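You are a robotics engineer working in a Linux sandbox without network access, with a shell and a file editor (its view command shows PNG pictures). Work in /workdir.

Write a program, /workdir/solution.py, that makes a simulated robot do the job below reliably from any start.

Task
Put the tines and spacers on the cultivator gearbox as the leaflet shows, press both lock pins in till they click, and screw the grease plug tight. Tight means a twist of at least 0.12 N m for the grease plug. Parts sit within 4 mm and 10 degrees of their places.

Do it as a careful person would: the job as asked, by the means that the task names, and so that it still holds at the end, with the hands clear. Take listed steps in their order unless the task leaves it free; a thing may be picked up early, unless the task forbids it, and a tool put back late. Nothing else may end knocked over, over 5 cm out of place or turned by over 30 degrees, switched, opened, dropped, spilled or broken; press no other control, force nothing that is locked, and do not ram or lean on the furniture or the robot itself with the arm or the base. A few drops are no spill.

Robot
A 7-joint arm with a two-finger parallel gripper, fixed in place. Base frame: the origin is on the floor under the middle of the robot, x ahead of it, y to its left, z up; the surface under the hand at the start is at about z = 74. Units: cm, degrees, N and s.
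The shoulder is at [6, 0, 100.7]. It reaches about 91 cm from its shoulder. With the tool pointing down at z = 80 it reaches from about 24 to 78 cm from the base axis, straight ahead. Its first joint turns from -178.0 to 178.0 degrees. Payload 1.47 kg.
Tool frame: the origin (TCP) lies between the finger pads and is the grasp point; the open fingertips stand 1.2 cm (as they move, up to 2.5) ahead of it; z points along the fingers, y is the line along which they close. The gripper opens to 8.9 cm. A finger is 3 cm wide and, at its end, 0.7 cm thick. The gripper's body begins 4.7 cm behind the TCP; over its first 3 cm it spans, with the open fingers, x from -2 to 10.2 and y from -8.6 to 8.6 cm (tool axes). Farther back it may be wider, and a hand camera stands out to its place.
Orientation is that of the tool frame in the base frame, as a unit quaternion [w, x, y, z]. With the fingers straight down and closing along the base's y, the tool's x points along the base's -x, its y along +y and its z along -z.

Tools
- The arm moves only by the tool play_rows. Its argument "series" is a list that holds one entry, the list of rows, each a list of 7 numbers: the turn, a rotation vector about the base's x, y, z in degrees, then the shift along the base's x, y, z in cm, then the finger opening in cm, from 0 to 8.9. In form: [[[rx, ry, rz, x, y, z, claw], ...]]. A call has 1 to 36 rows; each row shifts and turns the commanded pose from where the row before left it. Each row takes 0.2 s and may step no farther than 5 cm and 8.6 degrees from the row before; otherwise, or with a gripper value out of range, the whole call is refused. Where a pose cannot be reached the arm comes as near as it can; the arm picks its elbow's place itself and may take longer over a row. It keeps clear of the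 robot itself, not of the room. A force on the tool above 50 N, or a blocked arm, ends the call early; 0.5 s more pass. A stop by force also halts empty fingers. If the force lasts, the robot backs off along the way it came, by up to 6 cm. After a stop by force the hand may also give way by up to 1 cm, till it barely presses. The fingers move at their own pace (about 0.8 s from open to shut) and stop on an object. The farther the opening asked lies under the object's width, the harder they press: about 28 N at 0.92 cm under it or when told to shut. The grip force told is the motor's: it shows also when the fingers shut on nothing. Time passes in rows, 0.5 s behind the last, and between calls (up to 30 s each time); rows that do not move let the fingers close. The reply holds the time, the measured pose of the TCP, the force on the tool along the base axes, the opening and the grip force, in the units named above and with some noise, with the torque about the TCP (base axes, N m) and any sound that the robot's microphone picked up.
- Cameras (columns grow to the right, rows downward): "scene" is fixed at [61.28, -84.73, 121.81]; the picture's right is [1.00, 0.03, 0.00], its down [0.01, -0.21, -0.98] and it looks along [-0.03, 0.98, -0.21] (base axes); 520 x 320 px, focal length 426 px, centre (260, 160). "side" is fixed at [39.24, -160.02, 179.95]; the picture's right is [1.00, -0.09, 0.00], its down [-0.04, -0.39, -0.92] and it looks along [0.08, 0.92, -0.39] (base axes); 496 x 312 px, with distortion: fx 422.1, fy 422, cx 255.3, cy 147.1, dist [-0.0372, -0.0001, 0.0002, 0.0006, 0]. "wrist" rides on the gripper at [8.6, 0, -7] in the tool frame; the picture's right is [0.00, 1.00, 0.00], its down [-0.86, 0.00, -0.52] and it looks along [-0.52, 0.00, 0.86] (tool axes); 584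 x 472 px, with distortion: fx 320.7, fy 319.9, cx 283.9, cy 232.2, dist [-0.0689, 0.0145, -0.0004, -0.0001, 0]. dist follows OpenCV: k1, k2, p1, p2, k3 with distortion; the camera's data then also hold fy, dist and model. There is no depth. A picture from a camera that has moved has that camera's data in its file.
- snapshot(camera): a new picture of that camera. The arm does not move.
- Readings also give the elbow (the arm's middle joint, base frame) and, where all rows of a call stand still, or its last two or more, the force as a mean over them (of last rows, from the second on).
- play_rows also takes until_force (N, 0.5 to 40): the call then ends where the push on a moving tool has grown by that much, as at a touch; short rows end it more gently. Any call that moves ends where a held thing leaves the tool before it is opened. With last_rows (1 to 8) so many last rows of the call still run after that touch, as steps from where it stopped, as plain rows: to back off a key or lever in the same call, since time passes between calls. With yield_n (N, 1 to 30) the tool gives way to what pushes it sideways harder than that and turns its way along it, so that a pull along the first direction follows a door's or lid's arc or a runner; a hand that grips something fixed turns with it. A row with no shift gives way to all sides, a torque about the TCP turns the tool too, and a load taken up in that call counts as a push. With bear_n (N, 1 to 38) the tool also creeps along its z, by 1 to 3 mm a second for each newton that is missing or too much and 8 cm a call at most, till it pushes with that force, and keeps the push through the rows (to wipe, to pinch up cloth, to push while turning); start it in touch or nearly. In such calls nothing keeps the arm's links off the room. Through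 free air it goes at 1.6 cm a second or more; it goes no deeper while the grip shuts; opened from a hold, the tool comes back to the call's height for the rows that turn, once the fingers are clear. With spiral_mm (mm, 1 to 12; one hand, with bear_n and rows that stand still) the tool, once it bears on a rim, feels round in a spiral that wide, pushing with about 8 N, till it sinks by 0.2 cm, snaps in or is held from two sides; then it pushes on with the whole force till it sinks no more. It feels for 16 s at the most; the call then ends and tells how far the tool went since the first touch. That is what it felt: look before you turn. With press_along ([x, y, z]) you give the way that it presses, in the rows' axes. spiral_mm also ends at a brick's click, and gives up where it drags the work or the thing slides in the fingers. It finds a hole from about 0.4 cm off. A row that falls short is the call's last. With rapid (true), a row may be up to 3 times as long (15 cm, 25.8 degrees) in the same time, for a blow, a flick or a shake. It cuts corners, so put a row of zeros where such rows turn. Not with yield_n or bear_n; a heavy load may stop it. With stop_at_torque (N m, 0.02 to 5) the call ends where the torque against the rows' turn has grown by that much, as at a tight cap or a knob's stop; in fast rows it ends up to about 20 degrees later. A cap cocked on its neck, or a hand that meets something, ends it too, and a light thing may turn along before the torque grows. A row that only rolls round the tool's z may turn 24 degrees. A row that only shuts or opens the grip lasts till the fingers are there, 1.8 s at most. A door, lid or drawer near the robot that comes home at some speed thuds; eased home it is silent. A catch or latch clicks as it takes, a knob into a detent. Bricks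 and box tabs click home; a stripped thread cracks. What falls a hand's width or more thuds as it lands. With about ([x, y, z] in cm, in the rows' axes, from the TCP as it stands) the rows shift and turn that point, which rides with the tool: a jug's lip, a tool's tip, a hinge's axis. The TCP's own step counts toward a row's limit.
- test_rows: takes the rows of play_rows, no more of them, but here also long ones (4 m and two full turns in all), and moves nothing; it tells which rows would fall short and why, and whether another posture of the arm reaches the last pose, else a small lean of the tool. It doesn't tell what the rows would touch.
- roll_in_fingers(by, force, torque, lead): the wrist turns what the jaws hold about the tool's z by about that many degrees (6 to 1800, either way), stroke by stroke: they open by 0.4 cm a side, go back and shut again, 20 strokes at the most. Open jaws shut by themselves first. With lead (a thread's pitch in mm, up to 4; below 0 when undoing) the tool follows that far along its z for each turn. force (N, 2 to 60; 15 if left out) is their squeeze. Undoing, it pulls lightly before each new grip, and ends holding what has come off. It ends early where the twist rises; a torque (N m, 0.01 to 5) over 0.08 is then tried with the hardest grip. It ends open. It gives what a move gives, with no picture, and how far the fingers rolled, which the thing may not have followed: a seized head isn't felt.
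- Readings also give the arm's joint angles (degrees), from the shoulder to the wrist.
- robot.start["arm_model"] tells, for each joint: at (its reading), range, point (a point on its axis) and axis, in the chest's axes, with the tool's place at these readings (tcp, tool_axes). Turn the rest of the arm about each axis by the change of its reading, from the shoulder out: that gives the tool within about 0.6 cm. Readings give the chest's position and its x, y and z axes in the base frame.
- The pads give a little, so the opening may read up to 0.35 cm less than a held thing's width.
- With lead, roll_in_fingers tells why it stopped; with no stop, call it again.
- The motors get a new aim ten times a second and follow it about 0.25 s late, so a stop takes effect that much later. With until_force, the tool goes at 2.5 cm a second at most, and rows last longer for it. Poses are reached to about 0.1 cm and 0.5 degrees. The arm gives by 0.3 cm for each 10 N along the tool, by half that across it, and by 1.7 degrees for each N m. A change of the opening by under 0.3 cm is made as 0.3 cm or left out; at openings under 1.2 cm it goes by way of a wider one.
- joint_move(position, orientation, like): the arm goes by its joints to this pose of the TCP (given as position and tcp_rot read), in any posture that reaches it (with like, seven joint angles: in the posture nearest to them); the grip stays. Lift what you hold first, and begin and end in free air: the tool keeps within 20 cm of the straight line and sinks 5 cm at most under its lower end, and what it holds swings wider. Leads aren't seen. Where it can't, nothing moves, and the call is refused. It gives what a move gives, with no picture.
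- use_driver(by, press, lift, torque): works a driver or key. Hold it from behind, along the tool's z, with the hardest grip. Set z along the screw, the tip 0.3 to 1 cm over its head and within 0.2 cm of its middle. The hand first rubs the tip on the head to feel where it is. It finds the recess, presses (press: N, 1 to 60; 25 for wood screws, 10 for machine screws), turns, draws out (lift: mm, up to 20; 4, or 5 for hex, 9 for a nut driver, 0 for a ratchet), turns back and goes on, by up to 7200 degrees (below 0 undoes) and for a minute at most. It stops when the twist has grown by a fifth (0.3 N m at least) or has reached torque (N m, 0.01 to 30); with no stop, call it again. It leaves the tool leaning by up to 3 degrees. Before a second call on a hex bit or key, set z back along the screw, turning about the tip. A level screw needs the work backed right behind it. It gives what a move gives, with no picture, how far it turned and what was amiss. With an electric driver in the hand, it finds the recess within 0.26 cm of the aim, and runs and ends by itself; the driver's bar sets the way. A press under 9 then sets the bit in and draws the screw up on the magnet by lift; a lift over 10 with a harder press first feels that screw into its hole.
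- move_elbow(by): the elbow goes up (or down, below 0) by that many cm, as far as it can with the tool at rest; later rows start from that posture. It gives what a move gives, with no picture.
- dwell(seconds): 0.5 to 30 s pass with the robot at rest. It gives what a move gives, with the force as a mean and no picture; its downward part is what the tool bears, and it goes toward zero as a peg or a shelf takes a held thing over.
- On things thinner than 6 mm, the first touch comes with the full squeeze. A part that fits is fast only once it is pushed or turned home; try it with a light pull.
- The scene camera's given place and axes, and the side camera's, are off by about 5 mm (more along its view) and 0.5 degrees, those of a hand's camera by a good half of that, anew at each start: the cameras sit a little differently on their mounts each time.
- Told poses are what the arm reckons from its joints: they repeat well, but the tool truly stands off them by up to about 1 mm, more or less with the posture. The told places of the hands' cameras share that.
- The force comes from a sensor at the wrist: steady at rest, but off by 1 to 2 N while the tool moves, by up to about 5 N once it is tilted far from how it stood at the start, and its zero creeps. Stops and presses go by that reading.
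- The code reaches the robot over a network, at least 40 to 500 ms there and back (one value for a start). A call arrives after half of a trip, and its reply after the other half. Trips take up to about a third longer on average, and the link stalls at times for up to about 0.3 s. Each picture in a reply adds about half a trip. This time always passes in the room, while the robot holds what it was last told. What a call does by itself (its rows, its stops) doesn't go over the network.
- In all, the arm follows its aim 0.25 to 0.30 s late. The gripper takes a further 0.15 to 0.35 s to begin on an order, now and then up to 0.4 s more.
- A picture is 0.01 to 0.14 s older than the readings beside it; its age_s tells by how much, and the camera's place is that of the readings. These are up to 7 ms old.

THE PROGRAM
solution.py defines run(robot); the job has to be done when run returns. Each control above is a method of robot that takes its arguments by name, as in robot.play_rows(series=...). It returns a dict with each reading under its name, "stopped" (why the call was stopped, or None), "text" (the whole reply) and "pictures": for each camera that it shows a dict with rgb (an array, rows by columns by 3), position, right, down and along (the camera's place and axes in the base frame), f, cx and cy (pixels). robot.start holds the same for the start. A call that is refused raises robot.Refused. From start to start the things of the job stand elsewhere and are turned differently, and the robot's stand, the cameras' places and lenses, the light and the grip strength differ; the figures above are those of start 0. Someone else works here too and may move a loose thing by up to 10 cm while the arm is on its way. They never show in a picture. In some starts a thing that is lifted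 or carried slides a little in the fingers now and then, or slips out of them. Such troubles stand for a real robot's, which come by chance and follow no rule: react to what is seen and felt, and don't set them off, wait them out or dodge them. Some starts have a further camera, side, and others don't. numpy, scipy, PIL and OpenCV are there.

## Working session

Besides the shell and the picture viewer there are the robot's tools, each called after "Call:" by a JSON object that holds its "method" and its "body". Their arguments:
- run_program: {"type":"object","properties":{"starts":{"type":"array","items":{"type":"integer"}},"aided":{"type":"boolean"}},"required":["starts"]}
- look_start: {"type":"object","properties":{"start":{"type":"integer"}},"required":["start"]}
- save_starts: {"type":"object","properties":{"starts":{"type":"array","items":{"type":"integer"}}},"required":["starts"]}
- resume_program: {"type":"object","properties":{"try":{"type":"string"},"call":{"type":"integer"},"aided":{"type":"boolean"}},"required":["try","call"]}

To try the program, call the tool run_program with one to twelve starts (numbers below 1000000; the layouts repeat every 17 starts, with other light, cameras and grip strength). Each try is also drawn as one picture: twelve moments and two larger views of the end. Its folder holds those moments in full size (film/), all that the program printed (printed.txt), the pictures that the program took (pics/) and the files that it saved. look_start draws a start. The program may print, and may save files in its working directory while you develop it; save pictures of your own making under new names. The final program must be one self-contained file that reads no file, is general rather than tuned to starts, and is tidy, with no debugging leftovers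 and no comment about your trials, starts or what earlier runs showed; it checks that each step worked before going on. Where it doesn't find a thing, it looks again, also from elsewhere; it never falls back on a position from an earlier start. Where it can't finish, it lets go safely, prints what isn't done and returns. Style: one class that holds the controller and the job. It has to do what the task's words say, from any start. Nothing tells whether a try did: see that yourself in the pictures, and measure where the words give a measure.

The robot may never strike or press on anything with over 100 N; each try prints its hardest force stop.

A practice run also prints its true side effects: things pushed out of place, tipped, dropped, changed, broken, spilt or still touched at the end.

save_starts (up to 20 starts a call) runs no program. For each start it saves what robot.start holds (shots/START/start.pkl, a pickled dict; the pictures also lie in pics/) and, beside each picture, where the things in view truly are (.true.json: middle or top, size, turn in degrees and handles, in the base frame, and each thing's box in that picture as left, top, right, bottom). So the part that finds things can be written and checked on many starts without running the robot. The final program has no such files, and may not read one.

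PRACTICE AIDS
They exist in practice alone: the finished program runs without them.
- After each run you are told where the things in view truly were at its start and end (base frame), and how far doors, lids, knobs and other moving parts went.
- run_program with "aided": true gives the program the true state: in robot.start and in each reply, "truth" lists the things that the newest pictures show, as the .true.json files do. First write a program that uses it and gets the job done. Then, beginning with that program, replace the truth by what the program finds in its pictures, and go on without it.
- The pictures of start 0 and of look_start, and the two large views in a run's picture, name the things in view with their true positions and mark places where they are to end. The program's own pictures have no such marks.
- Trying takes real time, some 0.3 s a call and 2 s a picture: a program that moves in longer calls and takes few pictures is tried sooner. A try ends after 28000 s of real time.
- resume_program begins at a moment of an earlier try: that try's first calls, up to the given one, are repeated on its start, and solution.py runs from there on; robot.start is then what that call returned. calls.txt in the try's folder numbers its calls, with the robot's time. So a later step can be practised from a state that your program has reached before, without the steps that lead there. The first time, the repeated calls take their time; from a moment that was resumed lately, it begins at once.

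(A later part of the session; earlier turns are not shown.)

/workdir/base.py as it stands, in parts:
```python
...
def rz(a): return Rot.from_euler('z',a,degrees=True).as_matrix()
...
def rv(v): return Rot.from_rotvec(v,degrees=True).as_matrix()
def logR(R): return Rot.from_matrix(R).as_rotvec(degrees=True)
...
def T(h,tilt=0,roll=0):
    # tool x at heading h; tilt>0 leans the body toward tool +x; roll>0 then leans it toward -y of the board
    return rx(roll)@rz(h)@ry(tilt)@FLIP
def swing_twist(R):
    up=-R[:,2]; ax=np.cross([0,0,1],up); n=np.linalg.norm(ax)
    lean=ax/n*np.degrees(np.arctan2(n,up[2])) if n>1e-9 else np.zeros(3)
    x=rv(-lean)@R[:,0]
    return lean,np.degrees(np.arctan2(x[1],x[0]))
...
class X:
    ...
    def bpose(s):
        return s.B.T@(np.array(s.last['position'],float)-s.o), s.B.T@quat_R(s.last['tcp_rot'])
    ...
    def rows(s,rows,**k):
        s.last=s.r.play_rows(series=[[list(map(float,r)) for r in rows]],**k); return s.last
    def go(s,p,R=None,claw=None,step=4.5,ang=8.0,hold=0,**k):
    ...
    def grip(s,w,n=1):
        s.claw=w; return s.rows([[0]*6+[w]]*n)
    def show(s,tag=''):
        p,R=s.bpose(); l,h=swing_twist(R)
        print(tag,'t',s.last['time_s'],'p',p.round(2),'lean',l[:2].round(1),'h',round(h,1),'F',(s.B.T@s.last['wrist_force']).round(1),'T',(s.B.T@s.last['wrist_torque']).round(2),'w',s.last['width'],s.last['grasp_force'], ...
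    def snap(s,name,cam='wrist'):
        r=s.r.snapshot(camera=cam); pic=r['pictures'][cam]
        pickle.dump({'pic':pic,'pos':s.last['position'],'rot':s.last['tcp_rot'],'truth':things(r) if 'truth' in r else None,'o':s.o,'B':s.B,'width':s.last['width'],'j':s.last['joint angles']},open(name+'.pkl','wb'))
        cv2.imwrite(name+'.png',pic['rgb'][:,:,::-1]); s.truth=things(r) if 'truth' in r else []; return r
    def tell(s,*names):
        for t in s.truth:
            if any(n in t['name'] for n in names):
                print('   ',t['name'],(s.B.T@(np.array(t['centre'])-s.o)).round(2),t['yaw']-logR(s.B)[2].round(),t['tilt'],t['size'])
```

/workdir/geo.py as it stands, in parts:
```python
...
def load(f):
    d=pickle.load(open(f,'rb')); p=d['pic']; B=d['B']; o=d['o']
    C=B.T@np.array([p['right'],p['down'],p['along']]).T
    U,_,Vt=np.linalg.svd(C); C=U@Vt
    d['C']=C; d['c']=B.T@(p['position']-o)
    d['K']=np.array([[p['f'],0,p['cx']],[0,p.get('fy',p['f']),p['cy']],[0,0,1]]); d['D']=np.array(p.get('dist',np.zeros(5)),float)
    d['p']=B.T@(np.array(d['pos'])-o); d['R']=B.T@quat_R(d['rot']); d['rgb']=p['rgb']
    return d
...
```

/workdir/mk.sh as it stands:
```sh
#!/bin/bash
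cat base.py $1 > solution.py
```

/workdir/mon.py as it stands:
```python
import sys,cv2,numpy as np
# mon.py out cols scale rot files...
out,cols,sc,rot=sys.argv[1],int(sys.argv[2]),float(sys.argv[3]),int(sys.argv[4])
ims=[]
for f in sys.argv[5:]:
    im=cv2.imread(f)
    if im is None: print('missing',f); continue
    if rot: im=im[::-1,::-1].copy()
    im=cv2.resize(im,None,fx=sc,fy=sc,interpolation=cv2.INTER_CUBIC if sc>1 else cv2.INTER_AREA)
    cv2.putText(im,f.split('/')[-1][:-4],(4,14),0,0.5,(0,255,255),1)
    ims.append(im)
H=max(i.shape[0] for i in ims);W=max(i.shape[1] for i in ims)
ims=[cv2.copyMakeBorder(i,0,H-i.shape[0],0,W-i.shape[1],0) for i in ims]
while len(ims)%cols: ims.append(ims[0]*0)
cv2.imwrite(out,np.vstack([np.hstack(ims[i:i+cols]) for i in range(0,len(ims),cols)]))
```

Call:
{"method": "run_program", "body": {"starts": [9], "aided": true}}

```text
start 9: the program ran to its end; ended at 158 s after 117 calls; force stops 0; side effects: none; picture: runs/006_start9/film.png
truly, at the start (base frame, cm): dust cap middle [14.9, 41.1, 77.3], turned -135.0 degrees; short spacer middle [10.7, 45.3, 76.3], turned -135.0 degrees; star tine middle [19.4, 58.3, 82.7], turned 45.0 degrees; long spacer middle [5.9, 50.0, 76.3], turned -135.0 degrees; star tine middle [13.0, 64.7, 82.7], turned 45.0 degrees; end collar middle [1.2, 54.7, 76.7], turned -135.0 degrees; dust cap middle [41.1, 14.9, 77.3], turned -135.0 degrees; short spacer middle [45.3, 10.7, 76.3], turned -135.0 degrees; star tine middle [58.3, 19.4, 82.7], turned 45.0 degrees; long spacer middle [50.0, 5.9, 76.3], turned -135.0 degrees; star tine middle [64.7, 13.0, 82.7], turned 45.0 degrees; end collar middle [54.7, 1.2, 76.7], turned -135.0 degrees; lock pin middle [29.1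, 21.2, 75.6], turned 27.0 degrees; grease plug middle [38.9, 20.9, 76.1], turned 22.0 degrees; cultivator gearbox middle [38.2, 38.2, 83.6], turned -45.0 degrees
truly, at the end (base frame, cm): dust cap middle [14.9, 41.1, 77.3], turned -135.0 degrees; short spacer middle [10.6, 45.3, 76.3], turned -135.0 degrees; star tine middle [19.4, 58.3, 82.7], turned 45.0 degrees; long spacer middle [5.9, 50.0, 76.3], turned -135.0 degrees; star tine middle [13.0, 64.7, 82.7], turned 45.0 degrees; end collar middle [1.2, 54.7, 76.7], turned -135.0 degrees; dust cap middle [39.7, 34.6, 85.9], turned 45.0 degrees; star tine middle [42.1, 32.2, 85.9], turned 31.0 degrees; star tine middle [45.9, 28.4, 85.9], turned 35.0 degrees; end collar middle [47.1, 27.2, 85.9], turned 45.0 degrees; lock pin middle [17.2, 31.5, 75.6], turned 79.0 degrees; lock pin middle [29.1, 21.2, 75.6], turned 27.0 degrees; grease plug middle [38.9, 20.9, 76.1], turned 22.0 degrees; cultivator gearbox middle [38.2, 38.2, 83.6], turned -45.0 degrees; tine kit board middle [35.7, 35.7, 78.3], turned -45.0 degrees

    tine kit board [-0.   -2.01  3.3 ] 0.0 0 [82.0, 32.0, 8.5]
t2 front t 123.8 p [18.85 -3.77 13.11] lean [60.1  0.5] h 90.1 F [-0.2  0.1 -2.4] T [-0.23 -0.   -0.05] w 0.29 25.5 j [ 120  -93  -84  156   44  -60 -117] D 22.9 
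t2 on t 126.7 p [15.   -3.81 13.16] lean [60.  -0.2] h 90.2 F [ 0.  -1.3 -4.2] T [-0.3  -0.01 -0.1 ] w 0.29 25.5 j [ 127  -94  -85  159   38  -69 -111] D 21.6 
t2 home t 128.7 p [12.35 -3.77 13.15] lean [59.9 -0.7] h 89.6 F [ 5.9 -4.  -4.3] T [-0.42 -0.08 -0.16] w 0.29 25.9 j [ 133  -91  -87  160   35  -73 -103] D 21.1 
    star tine [-27.51   2.44   7.7 ] 90.0 90 [15.2, 17.0, 2.5]
    star tine [-36.56   2.44   7.7 ] 90.0 90 [15.2, 17.0, 2.5]
    star tine [ 7.    0.04 10.9 ] 97.0 90 [15.2, 17.0, 2.5]
    star tine [12.37  0.04 11.1 ] 78.0 90 [15.2, 17.0, 2.5]
    tine kit board [-0.   -2.01  3.3 ] 0.0 0 [82.0, 32.0, 8.5]
    tine leaflet [-3.82 32.92 12.3 ] 10.0 0 [42.0, 19.3, 26.5]
   centre by arm [12.39  0.   10.96]
    star tine [-27.51   2.44   7.7 ] 90.0 90 [15.2, 17.0, 2.5]
    star tine [-36.56   2.44   7.7 ] 90.0 90 [15.2, 17.0, 2.5]
    star tine [ 7.    0.04 10.9 ] 68.0 90 [15.2, 17.0, 2.5]
    star tine [12.37  0.04 10.9 ] -100.0 90 [15.2, 17.0, 2.5]
    tine kit board [-0.   -2.01  3.3 ] 0.0 0 [82.0, 32.0, 8.5]
collar at t 141.8 p [ 39.14 -13.08   3.32] lean [-0.   9.7] h 0.2 F [-0.1 -0.2  0. ] T [ 0.03 -0.01  0.01] w 4.99 0.0 j [ 150  -68 -121   71  133  -74 -109] D 45.1 
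collar gripped t 143.3 p [ 39.17 -13.04   3.36] lean [ 0.3 10.1] h -0.5 F [ 0.  -0.1  0. ] T [ 0.04 -0.02  0.  ] w 3.4 24.8 j [ 150  -68 -121   70  133  -74 -109] D 45.2 
    end collar [-37.83 -12.97   1.7 ] -90.0 90 [3.4, 3.4, 1.0]
    end collar [ 37.83 -12.97   6.7 ] -88.0 90 [3.4, 3.4, 1.0]
collar front t 149.7 p [19.47 -0.74 12.47] lean [24.9 10.3] h 2.2 F [ 0.1  0.1 -0.2] T [-0.04 -0.    0.  ] w 3.4 25.1 j [ 149  -43 -108  104  144  -41  -87] D 35.3 
collar on t 152.2 p [16.33 -0.67 12.52] lean [24.9 10.3] h 2.3 F [ 0.1  0.1 -0.1] T [-0.04 -0.   -0.01] w 3.4 24.4 j [ 151  -40 -109  107  146  -38  -84] D 34.1 
collar home t 153.4 p [15.46 -0.69 12.49] lean [24.5 10.3] h 1.8 F [4.2 1.3 0.2] T [-0.04 -0.   -0.03] w 3.4 24.4 j [ 152  -39 -109  108  146  -38  -83] D 33.9 
    end collar [-37.83 -12.97   1.7 ] -90.0 90 [3.4, 3.4, 1.0]
    end collar [14.07  0.04 11.  ] 90.0 90 [3.4, 3.4, 1.0]
   centre by arm [14.06  0.   11.01]
    end collar [-37.83 -12.97   1.7 ] -90.0 90 [3.4, 3.4, 1.0]
    end collar [14.07  0.04 10.9 ] 90.0 90 [3.4, 3.4, 1.0]
```

```bash
cd /workdir; R=runs/006_start9; grep -v -e '^    star tine \[-' -e board -e leaflet -e '\[ *-[0-9][0-9]\.' $R/printed.txt | cut -c1-190 | head -62; python3 mon.py v/a.png 4 0.75 0 $R/{cap_held,cap_front,short_held,short_front,t1_pre,t1_held,t1_front,t1_home,long_front,t2_left,collar_front,collar_home}.png
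```

```text
cap at t 11.5 p [ 19.4  -13.05   4.03] lean [-0.1  0.1] h -0.2 F [ 0.2 -0.5  0. ] T [0.07 0.01 0.  ] w 6.19 0.1 j [ 22   4   0 147   0  30  67] D 31.0 
cap gripped t 12.9 p [ 19.4  -13.04   4.06] lean [-0.1 -0. ] h -0.2 F [ 0.3 -0.4  0.3] T [0.04 0.04 0.  ] w 4.56 24.7 j [ 22   4   0 147   0  30  67] D 30.9 
    dust cap [ 18.53 -13.04   7.3 ] -86.0 90 [4.6, 4.6, 1.2]
cap front t 18.4 p [19.16 -0.73 12.54] lean [24.8 -0.4] h -0.3 F [-0.   0.1  0.2] T [-0.06 -0.   -0.02] w 4.56 24.3 j [ 33   2  -5 140  27  16  49] D 33.6 
cap on t 20.8 p [16.04 -0.77 12.57] lean [25.   0.3] h 0.2 F [0.2 0.1 0.3] T [-0.04  0.03 -0.01] w 4.56 24.3 j [ 35   0  -3 142  25  14  54] D 32.6 
cap home t 26.3 p [ 4.5  -0.78 12.58] lean [25.  -0.1] h -0.2 F [ 5.7 -1.5  1. ] T [-0.04 -0.01  0.07] w 4.56 24.6 j [ 39  -2   6 147   1  10  89] D 30.8 
    dust cap [ 3.61  0.04 11.  ] 89.0 90 [4.6, 4.6, 1.2]
   centre by arm [ 3.56 -0.04 11.01]
    dust cap [ 3.61  0.04 10.9 ] 90.0 90 [4.6, 4.6, 1.2]
short at t 35.6 p [ 25.15 -13.04   3.2 ] lean [-0.1  0.2] h -0.3 F [ 0.  -0.3 -0.1] T [0.04 0.   0.  ] w 4.28 0.0 j [ 26   9 -12 141   4  30  57] D 33.5 
short gripped t 36.9 p [ 25.26 -13.04   3.2 ] lean [-0.1  0.2] h -0.3 F [ 0.1 -0.4  0.1] T [ 0.03 -0.01 -0.01] w 2.68 24.7 j [ 26   9 -12 141   4  30  57] D 33.6 
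    short spacer [ 24.47 -12.9    6.4 ] -82.0 90 [2.7, 2.7, 1.6]
short front t 42.6 p [19.23 -0.86 12.62] lean [24.9  0.4] h 0.2 F [ 0.1 -0.1 -0.2] T [-0.01  0.01 -0.01] w 2.68 24.8 j [ 42   2 -15 140  29  16  46] D 33.6 
short on t 45.0 p [16.12 -0.8  12.72] lean [24.9  0.4] h 0.2 F [ 0.1 -0.2 -0.1] T [-0.01  0.01 -0.01] w 2.68 25.1 j [ 44   0 -13 142  24  14  54] D 32.6 
short home t 50.0 p [ 5.8  -0.75 12.74] lean [25.  -0.4] h -0.5 F [ 4.4  0.  -0.9] T [-0.02 -0.04 -0.01] w 2.68 24.8 j [ 47  -3  -4 147   1  11  88] D 30.8 
    short spacer [ 5.02  0.04 11.1 ] 89.0 90 [2.7, 2.7, 1.6]
   centre by arm [ 4.96  0.05 11.02]
    short spacer [ 5.02  0.04 10.9 ] 90.0 90 [2.7, 2.7, 1.6]
t1 at t 63.4 p [27.44 -1.35  9.81] lean [60.2 -0.2] h 89.8 F [-0.1  0.1  1. ] T [-0.16 -0.01 -0.06] w 1.96 0.0 j [ 123  -49 -120  148  -21  -32  -44] D 29.6 
t1 gripped t 64.6 p [27.41 -1.35  9.81] lean [60.1 -0.1] h 90.2 F [0.7 0.6 1.6] T [-0.08 -0.   -0.09] w 0.29 25.8 j [ 123  -49 -120  148  -21  -32  -44] D 29.6 
t1 lifted t 66.4 p [27.45 -1.39 16.84] lean [59.7  0.1] h 89.9 F [-0.1 -0.1 -2.4] T [-0.23 -0.   -0.05] w 0.29 25.7 j [ 110  -41 -103  150  -21  -22  -35] D 28.9 
    star tine [27.44  2.37 14.8 ] 93.0 90 [15.2, 17.0, 2.5]
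    star tine [36.56  2.44  7.7 ] 90.0 90 [15.2, 17.0, 2.5]
t1 front t 69.7 p [18.74 -3.78 13.19] lean [59.8  0.2] h 90.0 F [-0.4 -0.1 -2.4] T [-0.22 -0.02 -0.09] w 0.29 25.4 j [ 124  -34 -111  162  -14  -42  -35] D 22.8 
t1 on t 72.5 p [15.1  -3.79 13.12] lean [60.1  0.2] h 89.8 F [-0.2 -0.8 -3.3] T [-0.29  0.01 -0.02] w 0.29 25.8 j [ 132  -33 -111  165   -7  -49  -35] D 21.7 
t1 home t 76.5 p [ 6.96 -3.78 13.11] lean [60.1 -0.6] h 89.5 F [ 4.1 -1.6 -3.7] T [-0.3  -0.06 -0.13] w 0.29 25.4 j [ 155  -31 -112  167   12  -61  -33] D 20.5 
    star tine [ 7.    0.04 11.1 ] 82.0 90 [15.2, 17.0, 2.5]
    star tine [36.56  2.44  7.7 ] 90.0 90 [15.2, 17.0, 2.5]
   centre by arm [ 7.   -0.   10.94]
    star tine [ 7.    0.04 10.9 ] -90.0 90 [15.2, 17.0, 2.5]
    star tine [36.56  2.44  7.7 ] 90.0 90 [15.2, 17.0, 2.5]
long at t 90.2 p [ 32.45 -13.01   3.22] lean [0.2 0.2] h -0.1 F [-0.1  0.1 -0.1] T [-0.01 -0.    0.01] w 4.28 0.0 j [ 143  -64 -108  101  114  -69  -79] D 37.6 
long gripped t 91.6 p [ 32.43 -13.     3.22] lean [0.2 0.2] h -0.1 F [-0.1 -0.1  0. ] T [-0.02 -0.01  0.  ] w 2.68 24.7 j [ 143  -64 -108  101  114  -69  -79] D 37.6 
    long spacer [ 31.32 -12.97   6.4 ] -81.0 90 [2.7, 2.7, 3.0]
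long front t 97.1 p [20.36 -0.73 12.67] lean [24.7  0. ] h 0.1 F [ 0.1 -0.1 -0.4] T [-0.03 -0.   -0.01] w 2.68 25.0 j [147 -47 -98 112 116 -48 -59] D 34.1 
long on t 99.5 p [17.22 -0.75 12.76] lean [24.7  0. ] h 0.1 F [-0.2 -0.1 -1. ] T [ 0.01 -0.03 -0.02] w 2.68 25.2 j [150 -43 -98 115 117 -45 -54] D 33.0 
long home t 103.0 p [10.91 -0.79 12.77] lean [25.2 -0.2] h -0.2 F [ 6.6 -1.   0.5] T [-0.06 -0.06  0.03] w 2.68 25.0 j [156 -37 -99 120 116 -42 -42] D 31.3 
    long spacer [ 9.69  0.04 11.1 ] 89.0 90 [2.7, 2.7, 3.0]
   centre by arm [ 9.72  0.02 11.06]
SHORT [11.91065763 -2.9023724  17.30153894] [11.5  -2.9  17.37] reach 30.8
    long spacer [ 9.69  0.04 10.9 ] 90.0 90 [2.7, 2.7, 3.0]
t2 at t 116.5 p [36.55 -1.43  9.81] lean [60.1 -0.2] h 89.8 F [-0.2  0.1  0.6] T [-0.1  -0.   -0.05] w 1.99 0.1 j [ 113  -88  -87  125   73  -34 -156] D 35.3 
t2 gripped t 117.9 p [36.47 -1.39  9.82] lean [60.1 -0.3] h 89.8 F [ 0.1 -0.1  0.8] T [-0.06 -0.01 -0.01] w 0.29 25.6 j [ 113  -88  -87  125   72  -34 -156] D 35.2 
t2 lifted t 119.7 p [36.54 -1.4  16.85] lean [59.9 -0.4] h 89.8 F [-0.4  0.4 -2.4] T [-0.23 -0.01 -0.08] w 0.29 25.9 j [ 114  -82  -79  121   86  -36 -161] D 34.8 
    star tine [ 7.    0.04 10.9 ] -81.0 90 [15.2, 17.0, 2.5]
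    star tine [36.56  2.44 14.8 ] 91.0 90 [15.2, 17.0, 2.5]
t2 front t 123.8 p [18.85 -3.77 13.11] lean [60.1  0.5] h 90.1 F [-0.2  0.1 -2.4] T [-0.23 -0.   -0.05] w 0.29 25.5 j [ 120  -93  -84  156   44  -60 -117] D 22.9 
t2 on t 126.7 p [15.   -3.81 13.16] lean [60.  -0.2] h 90.2 F [ 0.  -1.3 -4.2] T [-0.3  -0.01 -0.1 ] w 0.29 25.5 j [ 127  -94  -85  159   38  -69 -111] D 21.6 
t2 home t 128.7 p [12.35 -3.77 13.15] lean [59.9 -0.7] h 89.6 F [ 5.9 -4.  -4.3] T [-0.42 -0.08 -0.16] w 0.29 25.9 j [ 133  -91  -87  160   35  -73 -103] D 21.1 
    star tine [ 7.    0.04 10.9 ] 97.0 90 [15.2, 17.0, 2.5]
    star tine [12.37  0.04 11.1 ] 78.0 90 [15.2, 17.0, 2.5]
   centre by arm [12.39  0.   10.96]
    star tine [ 7.    0.04 10.9 ] 68.0 90 [15.2, 17.0, 2.5]
    star tine [12.37  0.04 10.9 ] -100.0 90 [15.2, 17.0, 2.5]
collar at t 141.8 p [ 39.14 -13.08   3.32] lean [-0.   9.7] h 0.2 F [-0.1 -0.2  0. ] T [ 0.03 -0.01  0.01] w 4.99 0.0 j [ 150  -68 -121   71  133  -74 -109] D 45.1 
collar gripped t 143.3 p [ 39.17 -13.04   3.36] lean [ 0.3 10.1] h -0.5 F [ 0.  -0.1  0. ] T [ 0.04 -0.02  0.  ] w 3.4 24.8 j [ 150  -68 -121   70  133  -74 -109] D 45.2 
    end collar [ 37.83 -12.97   6.7 ] -88.0 90 [3.4, 3.4, 1.0]
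collar front t 149.7 p [19.47 -0.74 12.47] lean [24.9 10.3] h 2.2 F [ 0.1  0.1 -0.2] T [-0.04 -0.    0.  ] w 3.4 25.1 j [ 149  -43 -108  104  144  -41  -87] D 35.3 
collar on t 152.2 p [16.33 -0.67 12.52] lean [24.9 10.3] h 2.3 F [ 0.1  0.1 -0.1] T [-0.04 -0.   -0.01] w 3.4 24.4 j [ 151  -40 -109  107  146  -38  -84] D 34.1 
collar home t 153.4 p [15.46 -0.69 12.49] lean [24.5 10.3] h 1.8 F [4.2 1.3 0.2] T [-0.04 -0.   -0.03] w 3.4 24.4 j [ 152  -39 -109  108  146  -38  -83] D 33.9 
    end collar [14.07  0.04 11.  ] 90.0 90 [3.4, 3.4, 1.0]
   centre by arm [14.06  0.   11.01]
```

View /workdir/v/a.png

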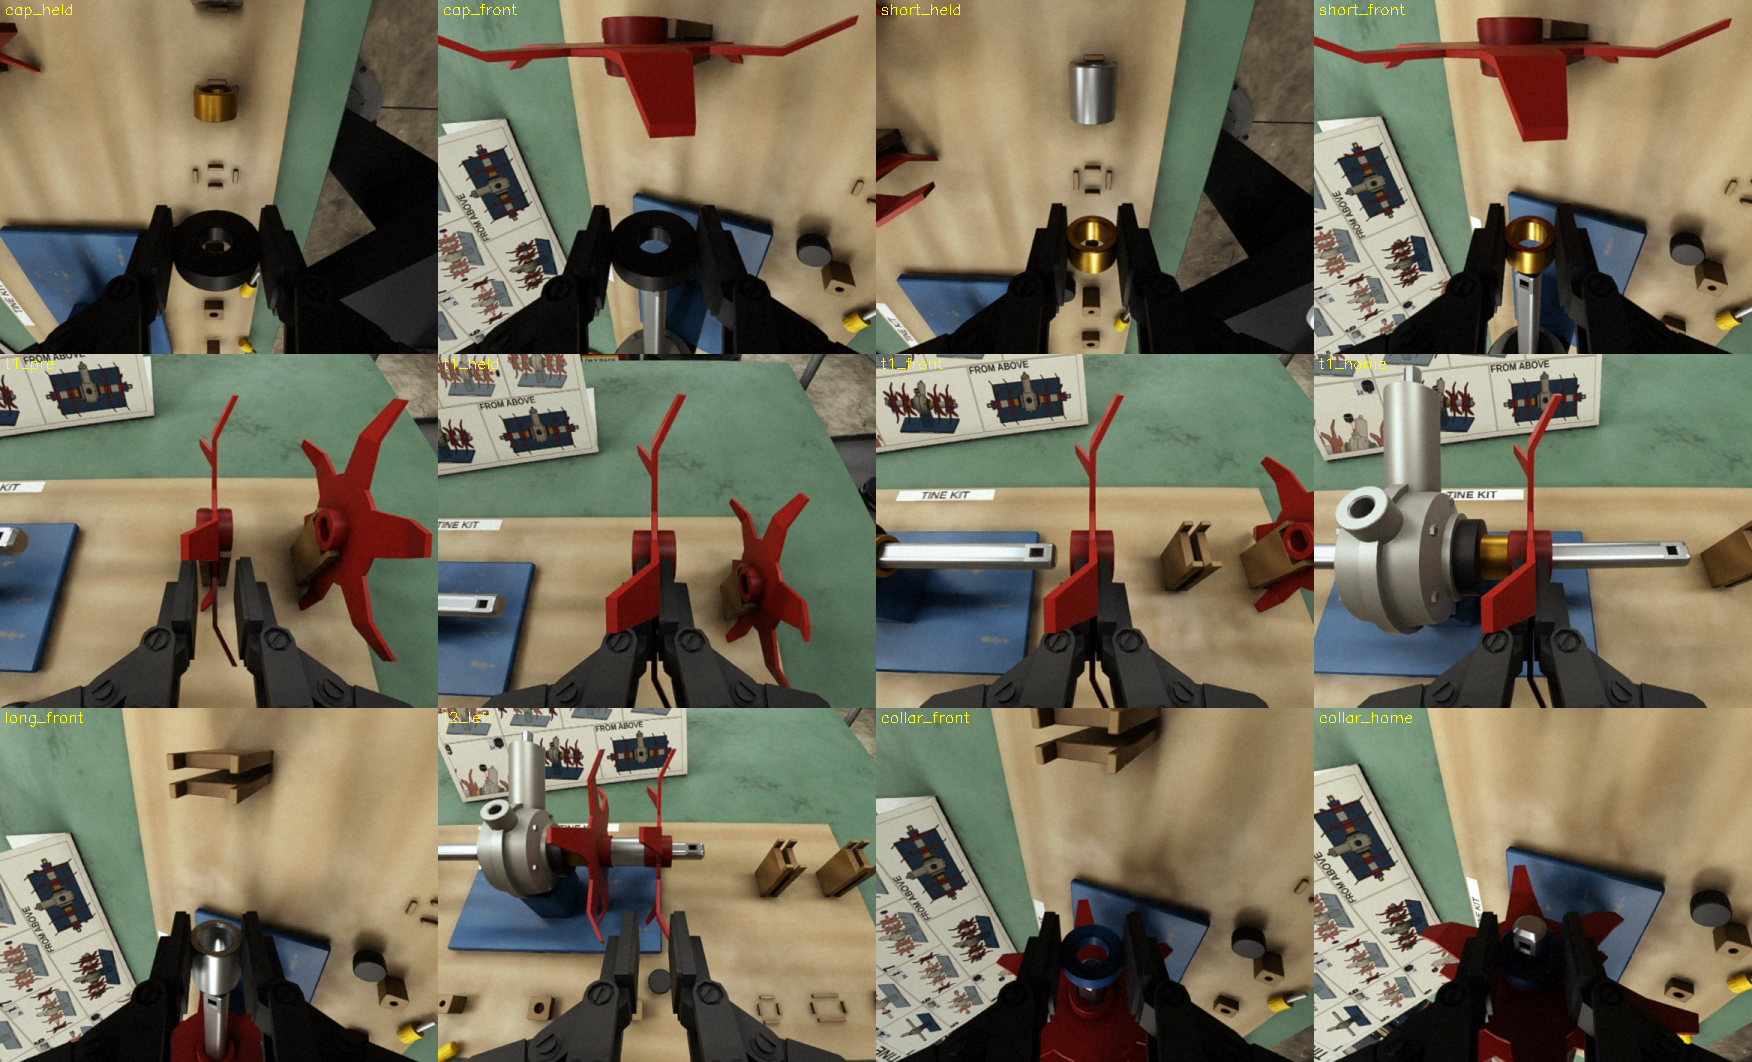

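```bash
cd /workdir; cat >> base.py <<'E'
class Kin:
    def __init__(s,start):
        m=start['arm_model']; s.at=np.array(m['at']); s.lim=np.array(m['range'])
        A=np.array(start['chest axes']).T; c=np.array(start['chest position'])
        s.pt=np.array(m['point'])@A.T+c; s.ax=np.array(m['axis'])@A.T; s.ax/=np.linalg.norm(s.ax,axis=1)[:,None]
        s.p0=A@m['tcp']+c; s.R0=Rot.from_matrix(A@np.array(m['tool_axes']).T).as_matrix()
    def fk(s,q):
        R=np.eye(3); t=np.zeros(3); P=[];W=[]
        for p,a,M in zip(s.pt,s.ax,rv(s.ax*(q-s.at)[:,None])):
            P.append(R@p+t); W.append(R@a); t=t+R@(p-M@p); R=R@M
        return R@s.p0+t,R@s.R0,np.array(P),np.array(W)
    def ik(s,p,R,q=None,W8=np.array([0,.05,1,0,.5,0,0])):
        if q is None:
            az=np.degrees(np.arctan2(p[1],p[0]-6)); h=swing_twist(R)[1]
            q=np.array([az,20,0,90,0,40,(az-h+180)%360-180.])
        for it in range(60):
            pp,RR,P,W=s.fk(q); e=np.r_[p-pp,20*np.radians(logR(R@RR.T))]
            J=np.vstack([np.cross(W,pp-P).T,20*W.T])
            w=W8*1.0
            dq=np.linalg.solve(J.T@J+np.diag(w+2.0),J.T@e-w*np.radians(q))
            dq=np.degrees(dq); dq*=min(1,20/np.abs(dq).max()); q=np.clip(q+dq,s.lim[:,0]+2,s.lim[:,1]-2)
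            if np.abs(dq).max()<0.05: break
        return q,np.linalg.norm(e)
E
cat > k1.py <<'E'
from base import *
import time
st=pickle.load(open('shots/0/start.pkl','rb')); K=Kin(st)
def test(name,lay,hub,R,g):
    o=-rz(-45)@np.array([lay[0],lay[1],0])+[6,0,75]
    p=np.array(hub)-R@g; t=time.time(); q,e=K.ik(o+rz(-45)@p,rz(-45)@R); el=K.fk(q)[2][3]
    print(f'{name:14s}',lay,q.round().astype(int),'err',round(e,2),'elbow z',el[2].round())
for lay in [(14.3,-63.3),(-0.7,-63.3),(9.3,-58.3),(4.3,-53.3),(9.3,-48.3)]:
    for tl in (10,50):
        for nm,hub in (('Lout',(-36.5,2.4,7.65)),('Lout up',(-36.5,2.4,14)),('Rout',(36.5,2.4,7.65)),('R7',(7,0,11)),('L7',(-7,0,11))):
            test(nm+str(tl),lay,hub,T(90,-tl),np.array([0,0,4.35]))
E
python3 k1.py
```

```text
Lout10         (14.3, -63.3) [85 80 -3 10 -3 77 40] err 5.6 elbow z 101.0
Lout up10      (14.3, -63.3) [85 75 -3 10 -3 81 39] err 6.34 elbow z 103.0
Rout10         (14.3, -63.3) [ 24  41   1  77   3  53 -22] err 0.01 elbow z 119.0
R710           (14.3, -63.3) [52 27  0 94 -1 49  8] err 0.0 elbow z 124.0
L710           (14.3, -63.3) [66 34 -1 84 -3 53 22] err 0.0 elbow z 122.0
Lout50         (14.3, -63.3) [103  60 -23  64 -37  29  80] err 0.04 elbow z 111.0
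Lout up50      (14.3, -63.3) [102  54 -20  64 -36  34  75] err 0.04 elbow z 114.0
Rout50         (14.3, -63.3) [-15  40  36 118 -25 -15 -12] err 0.09 elbow z 120.0
R750           (14.3, -63.3) [ 66  21  -8 134  19 -24  -7] err 0.05 elbow z 126.0
L750           (14.3, -63.3) [112  34 -42 124  27 -14   9] err 0.11 elbow z 123.0
Lout10         (-0.7, -63.3) [76 59 -2 46 -4 67 32] err 0.01 elbow z 111.0
Lout up10      (-0.7, -63.3) [76 63 -2 28 -4 80 31] err 0.03 elbow z 109.0
Rout10         (-0.7, -63.3) [ 13  63   2  38   4  70 -32] err 0.01 elbow z 109.0
R710           (-0.7, -63.3) [37 27  0 94  1 49 -8] err 0.0 elbow z 124.0
L710           (-0.7, -63.3) [51 27  0 95 -1 49  7] err 0.0 elbow z 125.0
Lout50         (-0.7, -63.3) [117  51 -48 101 -10   1  59] err 0.07 elbow z 116.0
Lout up50      (-0.7, -63.3) [ 99  35 -27  97 -53  16  85] err 0.09 elbow z 122.0
Rout50         (-0.7, -63.3) [-26  51  46  98  17   4 -66] err 0.07 elbow z 116.0
R750           (-0.7, -63.3) [ 23  21   9 133 -20 -24   7] err 0.05 elbow z 126.0
L750           (-0.7, -63.3) [ 63  20  -7 134  17 -24  -6] err 0.04 elbow z 126.0
Lout10         (9.3, -58.3) [85 71 -2 24 -4 77 40] err 0.23 elbow z 105.0
Lout up10      (9.3, -58.3) [85 71 -2 15 -4 86 39] err 1.31 elbow z 105.0
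Rout10         (9.3, -58.3) [ 18  35   2  86   5  49 -28] err 0.01 elbow z 122.0
R710           (9.3, -58.3) [ 48  17   0 109  -1  44   3] err 0.0 elbow z 127.0
L710           (9.3, -58.3) [ 62  21  -1 103  -3  46  19] err 0.0 elbow z 126.0
Lout50         (9.3, -58.3) [110  47 -30  89 -49  21  93] err 0.07 elbow z 117.0
Lout up50      (9.3, -58.3) [106  39 -22  89 -50  27  88] err 0.06 elbow z 121.0
Rout50         (9.3, -58.3) [-33  43  48 123 -24 -13 -24] err 0.09 elbow z 120.0
R750           (9.3, -58.3) [ 52  13  -2 146   7 -29  -3] err 0.01 elbow z 128.0
L750           (9.3, -58.3) [ 87  20 -12 134  49 -27 -21] err 0.12 elbow z 126.0
Lout10         (4.3, -53.3) [85 42 -2 75 -6 55 41] err 0.0 elbow z 119.0
Lout up10      (4.3, -53.3) [85 39 -2 69 -6 64 40] err 0.0 elbow z 120.0
Rout10         (4.3, -53.3) [ 12  32   2  93   6  48 -35] err 0.01 elbow z 123.0
R710           (4.3, -53.3) [ 42   8   0 121   1  41  -4] err 0.01 elbow z 129.0
L710           (4.3, -53.3) [ 58  10  -1 118  -3  42  15] err 0.01 elbow z 129.0
Lout50         (4.3, -53.3) [105  33 -20 105 -75  24 112] err 0.1 elbow z 123.0
Lout up50      (4.3, -53.3) [102  25 -16 106 -69  29 102] err 0.08 elbow z 125.0
Rout50         (4.3, -53.3) [   1   23    9  116   95   24 -123] err 0.12 elbow z 126.0
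R750           (4.3, -53.3) [ 37   7   1 156 -10 -33   4] err 0.02 elbow z 129.0
L750           (4.3, -53.3) [  52    3    3  135 -130   11  138] err 0.25 elbow z 130.0
Lout10         (9.3, -48.3) [91 41 -2 77 -7 55 48] err 0.0 elbow z 119.0
Lout up10      (9.3, -48.3) [91 38 -2 71 -6 64 47] err 0.0 elbow z 120.0
Rout10         (9.3, -48.3) [ 13  19   2 111   7  41 -35] err 0.01 elbow z 127.0
R710           (9.3, -48.3) [ 48  -1   0 132  -1  39   4] err 0.0 elbow z 130.0
L710           (9.3, -48.3) [ 65   5  -1 126  -5  41  24] err 0.0 elbow z 129.0
Lout50         (9.3, -48.3) [113  33 -20 104 -69  30 112] err 0.08 elbow z 122.0
Lout up50      (9.3, -48.3) [110  26 -15 104 -65  35 104] err 0.06 elbow z 125.0
Rout50         (9.3, -48.3) [   8   13    2  130  105   26 -131] err 0.13 elbow z 128.0
R750           (9.3, -48.3) [ 52   0   0 165   9 -35  -3] err 0.02 elbow z 130.0
L750           (9.3, -48.3) [  67   -3   -1  144 -117   18  132] err 0.19 elbow z 130.0
```

```bash
cd /workdir; cat > e5.py <<'E'
def run(robot):
    x=X(robot); K=Kin(robot.start)
    x.cmd=x.bpose()
    def g(p,R,**k):
        x.go(p,R,**k); x.cmd=(np.array(p,float),R); print('go err',x.err[0].round(3),x.err[1].round(2),'t',x.last['time_s'])
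    def dw():
        x.last=robot.dwell(seconds=0.5); p,R=x.bpose(); print('   dwell',(p-x.cmd[0]).round(3),logR(R@x.cmd[1].T).round(2),x.last['wrist_force'],x.last['time_s'])
    R=T(90,-20)
    g([0,-10,30],R); dw(); dw(); dw()
    g([10,-10,25],R); dw(); dw()
    for d in ([.05,0,0],[.1,0,0],[.15,0,0],[.1,0,0],[0,0,0],[0,0,.05],[0,0,.1],[0,0,0],[0,0,-.1]):
        g(np.array([10,-10,25])+d,R)
    g([-10,-10,25],R); dw(); dw()
    g([-10,-10,22],R,step=0.5); dw()
    for i in range(3):
        r=robot.snapshot(camera='wrist'); print(r['pictures']['wrist']['position'],r['pictures']['wrist']['along'])
    def jm(p,R):
        P=x.o+x.B@p; RR=x.B@R; q,e=K.ik(P,RR); qq=Rot.from_matrix(RR).as_quat()
        x.last=robot.joint_move(position=list(P),orientation=[qq[3],*qq[:3]],like=list(q)); x.cmd=(np.array(p,float),R)
        pe,Re=x.bpose(); print('jm',q.round(),x.last['joint angles'],(pe-p).round(3),logR(Re@R.T).round(2),x.last['time_s']); dw()
    jm([15,-10,25],T(0,0,20)); print(x.last['text'])
    jm([15,-10,25],T(90,-50))
    g([30,-10,22],T(90,-50)); x.show()
    g([-30,-10,22],T(90,-50)); x.show()
    jm([-15,-10,25],T(180,0,20))
    jm([15,-10,25],T(0,0,20))
    print(robot.test_rows(series=[[[0,0,0,10,10,0,5],[0,0,0,20,20,0,5]]]))
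E
./mk.sh e5.py
```

```text
(no output)
```

Call:
{"method": "run_program", "body": {"starts": [0], "aided": true}}

```text
start 0: the program ran to its end; ended at 51 s after 35 calls; force stops 0; side effects: none; picture: runs/007_start0/film.png
truly, at the start (base frame, cm): dust cap middle [18.4, 58.7, 77.3], turned -135.0 degrees; short spacer middle [14.2, 63.0, 76.3], turned -135.0 degrees; star tine middle [22.9, 76.0, 82.7], turned 45.0 degrees; long spacer middle [9.4, 67.7, 76.3], turned -135.0 degrees; star tine middle [16.5, 82.3, 82.7], turned 45.0 degrees; end collar middle [4.8, 72.4, 76.7], turned -135.0 degrees; dust cap middle [44.6, 32.6, 77.3], turned -135.0 degrees; short spacer middle [48.8, 28.3, 76.3], turned -135.0 degrees; star tine middle [61.8, 37.1, 82.7], turned 45.0 degrees; long spacer middle [53.6, 23.6, 76.3], turned -135.0 degrees; star tine middle [68.2, 30.7, 82.7], turned 45.0 degrees; end collar middle [58.2, 18.9, 76.7], turned -135.0 degrees; lock pin middle [23.1, 46.9, 75.6], turned 3.0 degrees; lock pin middle [36.0, 42.8, 75.6], turned 105.0 degrees; grease plug middle [26.9, 43.6, 76.1], turned -127.0 degrees; cultivator gearbox middle [41.7, 55.9, 83.6], turned -45.0 degrees
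truly, at the end (base frame, cm): dust cap middle [18.4, 58.7, 77.3], turned -135.0 degrees; short spacer middle [14.2, 63.0, 76.3], turned -135.0 degrees; star tine middle [22.9, 76.0, 82.7], turned 45.0 degrees; long spacer middle [9.4, 67.7, 76.3], turned -135.0 degrees; star tine middle [16.5, 82.3, 82.7], turned 45.0 degrees; end collar middle [4.8, 72.4, 76.7], turned -135.0 degrees; dust cap middle [44.6, 32.6, 77.3], turned -135.0 degrees; short spacer middle [48.8, 28.3, 76.3], turned -135.0 degrees; star tine middle [61.8, 37.1, 82.7], turned 45.0 degrees; long spacer middle [53.6, 23.6, 76.3], turned -135.0 degrees; star tine middle [68.2, 30.7, 82.7], turned 45.0 degrees; end collar middle [58.2, 18.9, 76.7], turned -135.0 degrees; lock pin middle [23.1, 46.9, 75.6], turned 3.0 degrees; lock pin middle [36.0, 42.8, 75.6], turned 105.0 degrees; grease plug middle [26.9, 43.6, 76.1], turned -127.0 degrees; cultivator gearbox middle [41.7, 55.9, 83.6], turned -45.0 degrees
-0.2, 0.1, -0.1] 50.8
{'stopped': None, 'text': 'would fall short: row 2 (row 2: the arm is stretched; short by 18.3 cm and 0.0 degrees; no clear posture reaches the last pose from here)', 'would fall short': 'row 2 (row 2: the arm is stretched; short by 18.3 cm and 0.0 degrees; no clear posture reaches the last pose from here)', 'truth': [{'name': 'dust cap', 'centre': [18.4, 58.7, 77.3], 'size': [4.6, 4.6, 1.2], 'yaw': -135.0, 'tilt': 90, 'foot_top_z': [74.9, 79.7]}, {'name': 'short spacer', 'centre': [14.2, 63.0, 76.3], 'size': [2.7, 2.7, 1.6], 'yaw': -135.0, 'tilt': 90, 'foot_top_z': [74.9, 77.8]}, {'name': 'star tine', 'centre': [22.9, 76.0, 82.7], 'size': [15.2, 17.0, 2.5], 'yaw': 45.0, 'tilt': 90, 'foot_top_z': [74.8, 90.7]}, {'name': 'long spacer', 'centre': [9.4, 67.7, 76.3], 'size':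 [2.7, 2.7, 3.0], 'yaw': -135.0, 'tilt': 90, 'foot_top_z': [74.9, 77.8]}, {'name': 'star tine', 'centre': [16.5, 82.3, 82.7], 'size': [15.2, 17.0, 2.5], 'yaw': 45.0, 'tilt': 90, 'foot_top_z': [74.8, 90.7]}, {'name': 'end collar', 'centre': [4.8, 72.4, 76.7], 'size': [3.4, 3.4, 1.0], 'yaw': -135.0, 'tilt': 90, 'foot_top_z': [74.9, 78.5]}, {'name': 'dust cap', 'centre': [44.6, 32.6, 77.3], 'size': [4.6, 4.6, 1.2], 'yaw': -135.0, 'tilt': 90, 'foot_top_z': [74.9, 79.7]}, {'name': 'short spacer', 'centre': [48.8, 28.3, 76.3], 'size': [2.7, 2.7, 1.6], 'yaw': -135.0, 'tilt': 90, 'foot_top_z': [74.9, 77.8]}, {'name': 'star tine', 'centre': [61.8, 37.1, 82.7], 'size': [15.2, 17.0, 2.5], 'yaw': 45.0, 'tilt': 90, 'foot_top_z': [74.8, 90.7]}, {'name': 'long spacer', 'centre': [53.6, 23.6, 76.3], 'size': [2.7, 2.7, 3.0], 'yaw': -135.0, 'tilt': 90, 'foot_top_z': [74.9, 77.8]}, {'name': 'star tine', 'centre': [68.2, 30.7, 82.7], 'size': [15.2, 17.0, 2.5], 'yaw': 45.0, 'tilt': 90, 'foot_top_z': [74.8, 90.7]}, {'name': 'end collar', 'centre': [58.2, 18.9, 76.7], 'size': [3.4, 3.4, 1.0], 'yaw': -135.0, 'tilt': 90, 'foot_top_z': [74.9, 78.5]}, {'name': 'lock pin', 'centre': [23.1, 46.9, 75.6], 'size': [1.3, 1.3, 4.1], 'yaw': 3.0, 'tilt': 90, 'foot_top_z': [74.9, 76.4]}, {'name': 'lock pin', 'centre': [36.0, 42.8, 75.6], 'size': [1.3, 1.3, 4.1], 'yaw': 105.0, 'tilt': 90, 'foot_top_z': [74.9, 76.4]}, {'name': 'grease plug', 'centre': [26.9, 43.6, 76.1], 'size': [2.5, 2.5, 2.2], 'yaw': -127.0, 'tilt': 0, 'foot_top_z': [75.0, 77.2]}, {'name': 'cultivator gearbox', 'centre': [41.7, 55.9, 83.6], 'size': [33.2, 17.0, 17.2], 'yaw': -45.0, 'tilt': 0, 'foot_top_z': [75.0, 92.2]}], 'pictures': {}}
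```

```bash
cd /workdir; cut -c1-200 runs/007_start0/printed.txt | head -70
```

```text
go err [-0.02  -0.062 -0.1  ] [ 0.09  0.05 -0.09] t 4.2
   dwell [ 0.016 -0.041 -0.05 ] [0.09 0.01 0.16] [-0.3, -0.1, -0.2] 5.3
   dwell [ 0.016 -0.041 -0.05 ] [0.09 0.01 0.16] [-0.2, -0.1, -0.1] 6.5
   dwell [ 0.016 -0.041 -0.05 ] [0.09 0.01 0.16] [-0.2, 0.0, -0.1] 7.6
go err [ 0.035 -0.033 -0.07 ] [0.24 0.07 0.17] t 8.8
   dwell [ 0.014 -0.041 -0.08 ] [0.09 0.01 0.16] [0.0, 0.1, -0.3] 10.0
   dwell [ 0.014 -0.041 -0.08 ] [0.09 0.01 0.16] [0.0, 0.1, -0.4] 11.1
go err [-0.036 -0.041 -0.08 ] [0.09 0.01 0.16] t 11.9
go err [ 0.048 -0.033 -0.07 ] [0.08 0.03 0.01] t 12.8
go err [-0.016 -0.033 -0.07 ] [0.09 0.01 0.16] t 13.6
go err [ 0.034 -0.033 -0.07 ] [0.09 0.01 0.16] t 14.5
go err [-0.007 -0.062 -0.09 ] [0.09 0.01 0.16] t 15.4
go err [ 0.014 -0.055 -0.13 ] [0.09 0.01 0.16] t 16.2
go err [-0.007 -0.033 -0.06 ] [0.09 0.01 0.16] t 17.1
go err [ 0.014 -0.041 -0.08 ] [0.09 0.01 0.16] t 17.9
go err [ 0.014 -0.026 -0.1  ] [0.09 0.01 0.16] t 18.8
go err [ 0.024  0.009 -0.17 ] [ 0.1  -0.22 -0.03] t 20.4
   dwell [-0.004 -0.048 -0.11 ] [0.1  0.02 0.06] [-0.1, 0.0, -0.2] 21.6
   dwell [ 0.003 -0.041 -0.12 ] [0.1  0.02 0.06] [0.0, 0.1, -0.2] 22.7
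go err [ 0.024 -0.005 -0.12 ] [0.1  0.02 0.06] t 24.5
   dwell [ 0.017 -0.012 -0.07 ] [0.1  0.02 0.06] [0.1, 0.0, -0.2] 25.6
[ 30.49  58.7  106.59] [-0.1348 -0.1368 -0.9814]
[ 30.49  58.7  106.58] [-0.1348 -0.1368 -0.9814]
[ 30.49  58.7  106.58] [-0.1348 -0.1369 -0.9814]
jm [ 44.  -3.   0. 121.   0.  41.  89.] [41.3, -2.7, 2.9, 121.4, 0.4, 41.2, 89.0] [-0.001 -0.048  0.01 ] [ 0.14 -0.13 -0.07] 28.1
   dwell [-0.022 -0.026 -0.01 ] [-0.04 -0.34  0.04] [0.1, -0.1, -0.3] 29.2
time_s: 29.2
position: [44.16, 37.12, 99.99]
tcp_rot: [-0.159, 0.91, -0.376, 0.069]
wrist_force: [0.1, -0.1, -0.3]
mean force: [0.04, -0.05, -0.2]
wrist_torque: [0.02, 0.0, 0.0]
width: 8.89
grasp_force: 0.0
joint angles: [41.3, -2.7, 2.9, 121.4, 0.2, 41.3, 89.0]
elbow: [8.71, 2.79, 130.21]
chest position: [0.0, 0.0, 100.7]
chest axes: [[1.0, 0.0, 0.0], [0.0, 1.0, 0.0], [0.0, 0.0, 1.0]]
jm [ 49.  -8.  -5. 147.   2.  -8.  -3.] [47.3, -8.4, -3.6, 146.8, -2.2, -8.3, 1.0] [ 0.006 -0.012 -0.01 ] [-0.07 -0.23 -0.24] 31.8
   dwell [0.006 0.002 0.   ] [-0.01 -0.09 -0.29] [-0.4, -0.2, 0.0] 33.0
go err [-0.024 -0.033 -0.02 ] [-0.08 -0.11  0.1 ] t 34.6
 t 34.6 p [ 29.98 -10.03  21.98] lean [49.9  0. ] h 90.2 F [-0.1 -0.1 -0.1] T [ 0.04 -0.02 -0.01] w 8.89 0.0 j [115 -20 -90 142  -9  -8 -19] D 33.1 
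go err [-0.008  0.016  0.18 ] [-0.11 -0.05 -0.03] t 38.9
 t 38.9 p [-30.01  -9.98  22.18] lean [49.9 -0.1] h 90.0 F [ 0.2 -0.5  0.1] T [0.06 0.01 0.03] w 8.89 0.0 j [  94   60   19   39  115  -64 -104] D 50.3 
jm [ 79.  13.  -2. 101. -13.  50. -51.] [78.3, 13.2, -1.7, 100.9, -13.2, 49.5, -51.1] [ 0.074  0.023 -0.03 ] [ 0.08 -0.03 -0.01] 45.0
   dwell [ 0.067  0.016 -0.03 ] [ 0.08 -0.03 -0.01] [-0.1, 0.1, -0.3] 46.1
jm [ 44.  -3.   0. 121.   0.  41.  89.] [56.9, -2.7, -12.7, 121.3, -0.4, 41.3, 89.2] [ 0.077 -0.012 -0.02 ] [0.03 0.03 0.26] 49.7
   dwell [ 0.07  -0.005 -0.01 ] [ 0.09 -0.05  0.09] [-0.2, 0.1, -0.1] 50.8
{'stopped': None, 'text': 'would fall short: row 2 (row 2: the arm is stretched; short by 18.3 cm and 0.0 degrees; no clear posture reaches the last pose from here)', 'would fall short': 'row 2 (row 2
```

```bash
cd /workdir; python3 - <<'E'
import pickle
st=pickle.load(open('shots/0/start.pkl','rb'))
open('base.py','a').write("ARM="+repr({k:st[k] for k in('arm_model','chest axes','chest position')})+"\n"+'''
def jm(x,p,R):
    K=Kin(ARM); P=x.o+x.B@np.array(p,float); RR=x.B@R; q,e=K.ik(P,RR); qq=Rot.from_matrix(RR).as_quat()
    x.last=x.r.joint_move(position=list(P),orientation=[qq[3],*qq[:3]],like=list(q)); print('jm',q.round(),round(e,2),x.last['joint angles'])
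''')
E
cat > e6.py <<'E'
def txt(x): print('      ',[l for l in x.last['text'].split('\n') if not any(l.startswith(k) for k in('time_s','position','tcp_rot','wrist_','width','grasp_f','joint','elbow','chest','truth'))])
def run(robot):
    x=X(robot,[38.18376618-1.06066,38.18376618-1.06066,75],-45); x.claw=3.0
    x.go([18,-12,26],T(0,0,0)); jm(x,[12,-14,26],T(0,0,0))
    hd=162; u=rz(hd)@[1,0,0]; head=np.array([5.59,-16.93,0.63])+1.1*u
    R=T(hd-180,-45); dt=np.array([1,0,1])/2**.5; zt=np.array([1,0,-1])/2**.5
    g=np.array([-1.5,0,2.5])+0.3*dt+0.5*zt; p=head-R@g
    x.go(p+[0,0,10],R); x.go(p+[0,0,3],R,hold=1); x.snap('pin_pre'); x.tell('pin')
    x.go(p+[0,0,-0.6],R,until_force=3,step=0.15); x.show('touch'); print(p); txt(x)
    x.go(x.bpose()[0]+[0,0,1],R); x.go(p,R,step=0.3); x.show('at')
    x.grip(0.3); x.show('grip'); x.snap('pin_grip')
    x.go(p+[0,0,6],R,step=2); x.snap('pin_held'); x.tell('pin')
    x.go([22,-14,20],T(-18,0)); R=T(-30,45); gt=g+3.15*dt
    q=lambda z,dy=0:np.array([15.55,dy,11.7+z])-R@gt
    x.go(q(3)+[3,-2,0],R); x.go(q(0.5),R,hold=2); x.show('over'); x.snap('pin_over'); x.tell('pin')
    x.go(q(-1.0),R,until_force=4,step=0.1); x.show('in'); txt(x); pp,RR=x.bpose(); print('tip',pp+RR@gt); x.snap('pin_in'); x.tell('pin')
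    x.grip(2.4); x.snap('pin_free'); x.tell('pin')
    x.go(pp-R[:,2]*5,R); x.snap('pin_free2'); x.tell('pin')
    R=T(0,8,0); gt=np.array([-0.8,0,2.45]); q=lambda z:np.array([15.55,0,11.7+z])-R@gt
    x.go(q(5),R,claw=0); x.grip(0); x.snap('press0')
    x.go(q(1.0),R,until_force=3,step=0.2); x.show('touch'); txt(x); pp,RR=x.bpose(); print('tip',pp+RR@gt)
    for i in range(12):
        x.rows([[0,0,0,0,0,-0.15,0]]); pp,RR=x.bpose(); print('tip',(pp+RR@gt).round(2),x.last['wrist_force']); txt(x)
        if x.last['wrist_force'][2]>36: break
    x.snap('press1'); x.tell('pin')
    x.go(q(6)+[2,0,0],R,claw=4.0); x.go([22,-6,17],T(-30,40)); x.snap('pin_done'); x.tell('pin')
    x.go([18,-12,26],T(0,0,0))
    c=np.array([12.73,-10.22,0]); R=T(90,0)
    x.go([12.7,-14,26],R)
E
./mk.sh e6.py
```

```text
(no output)
```

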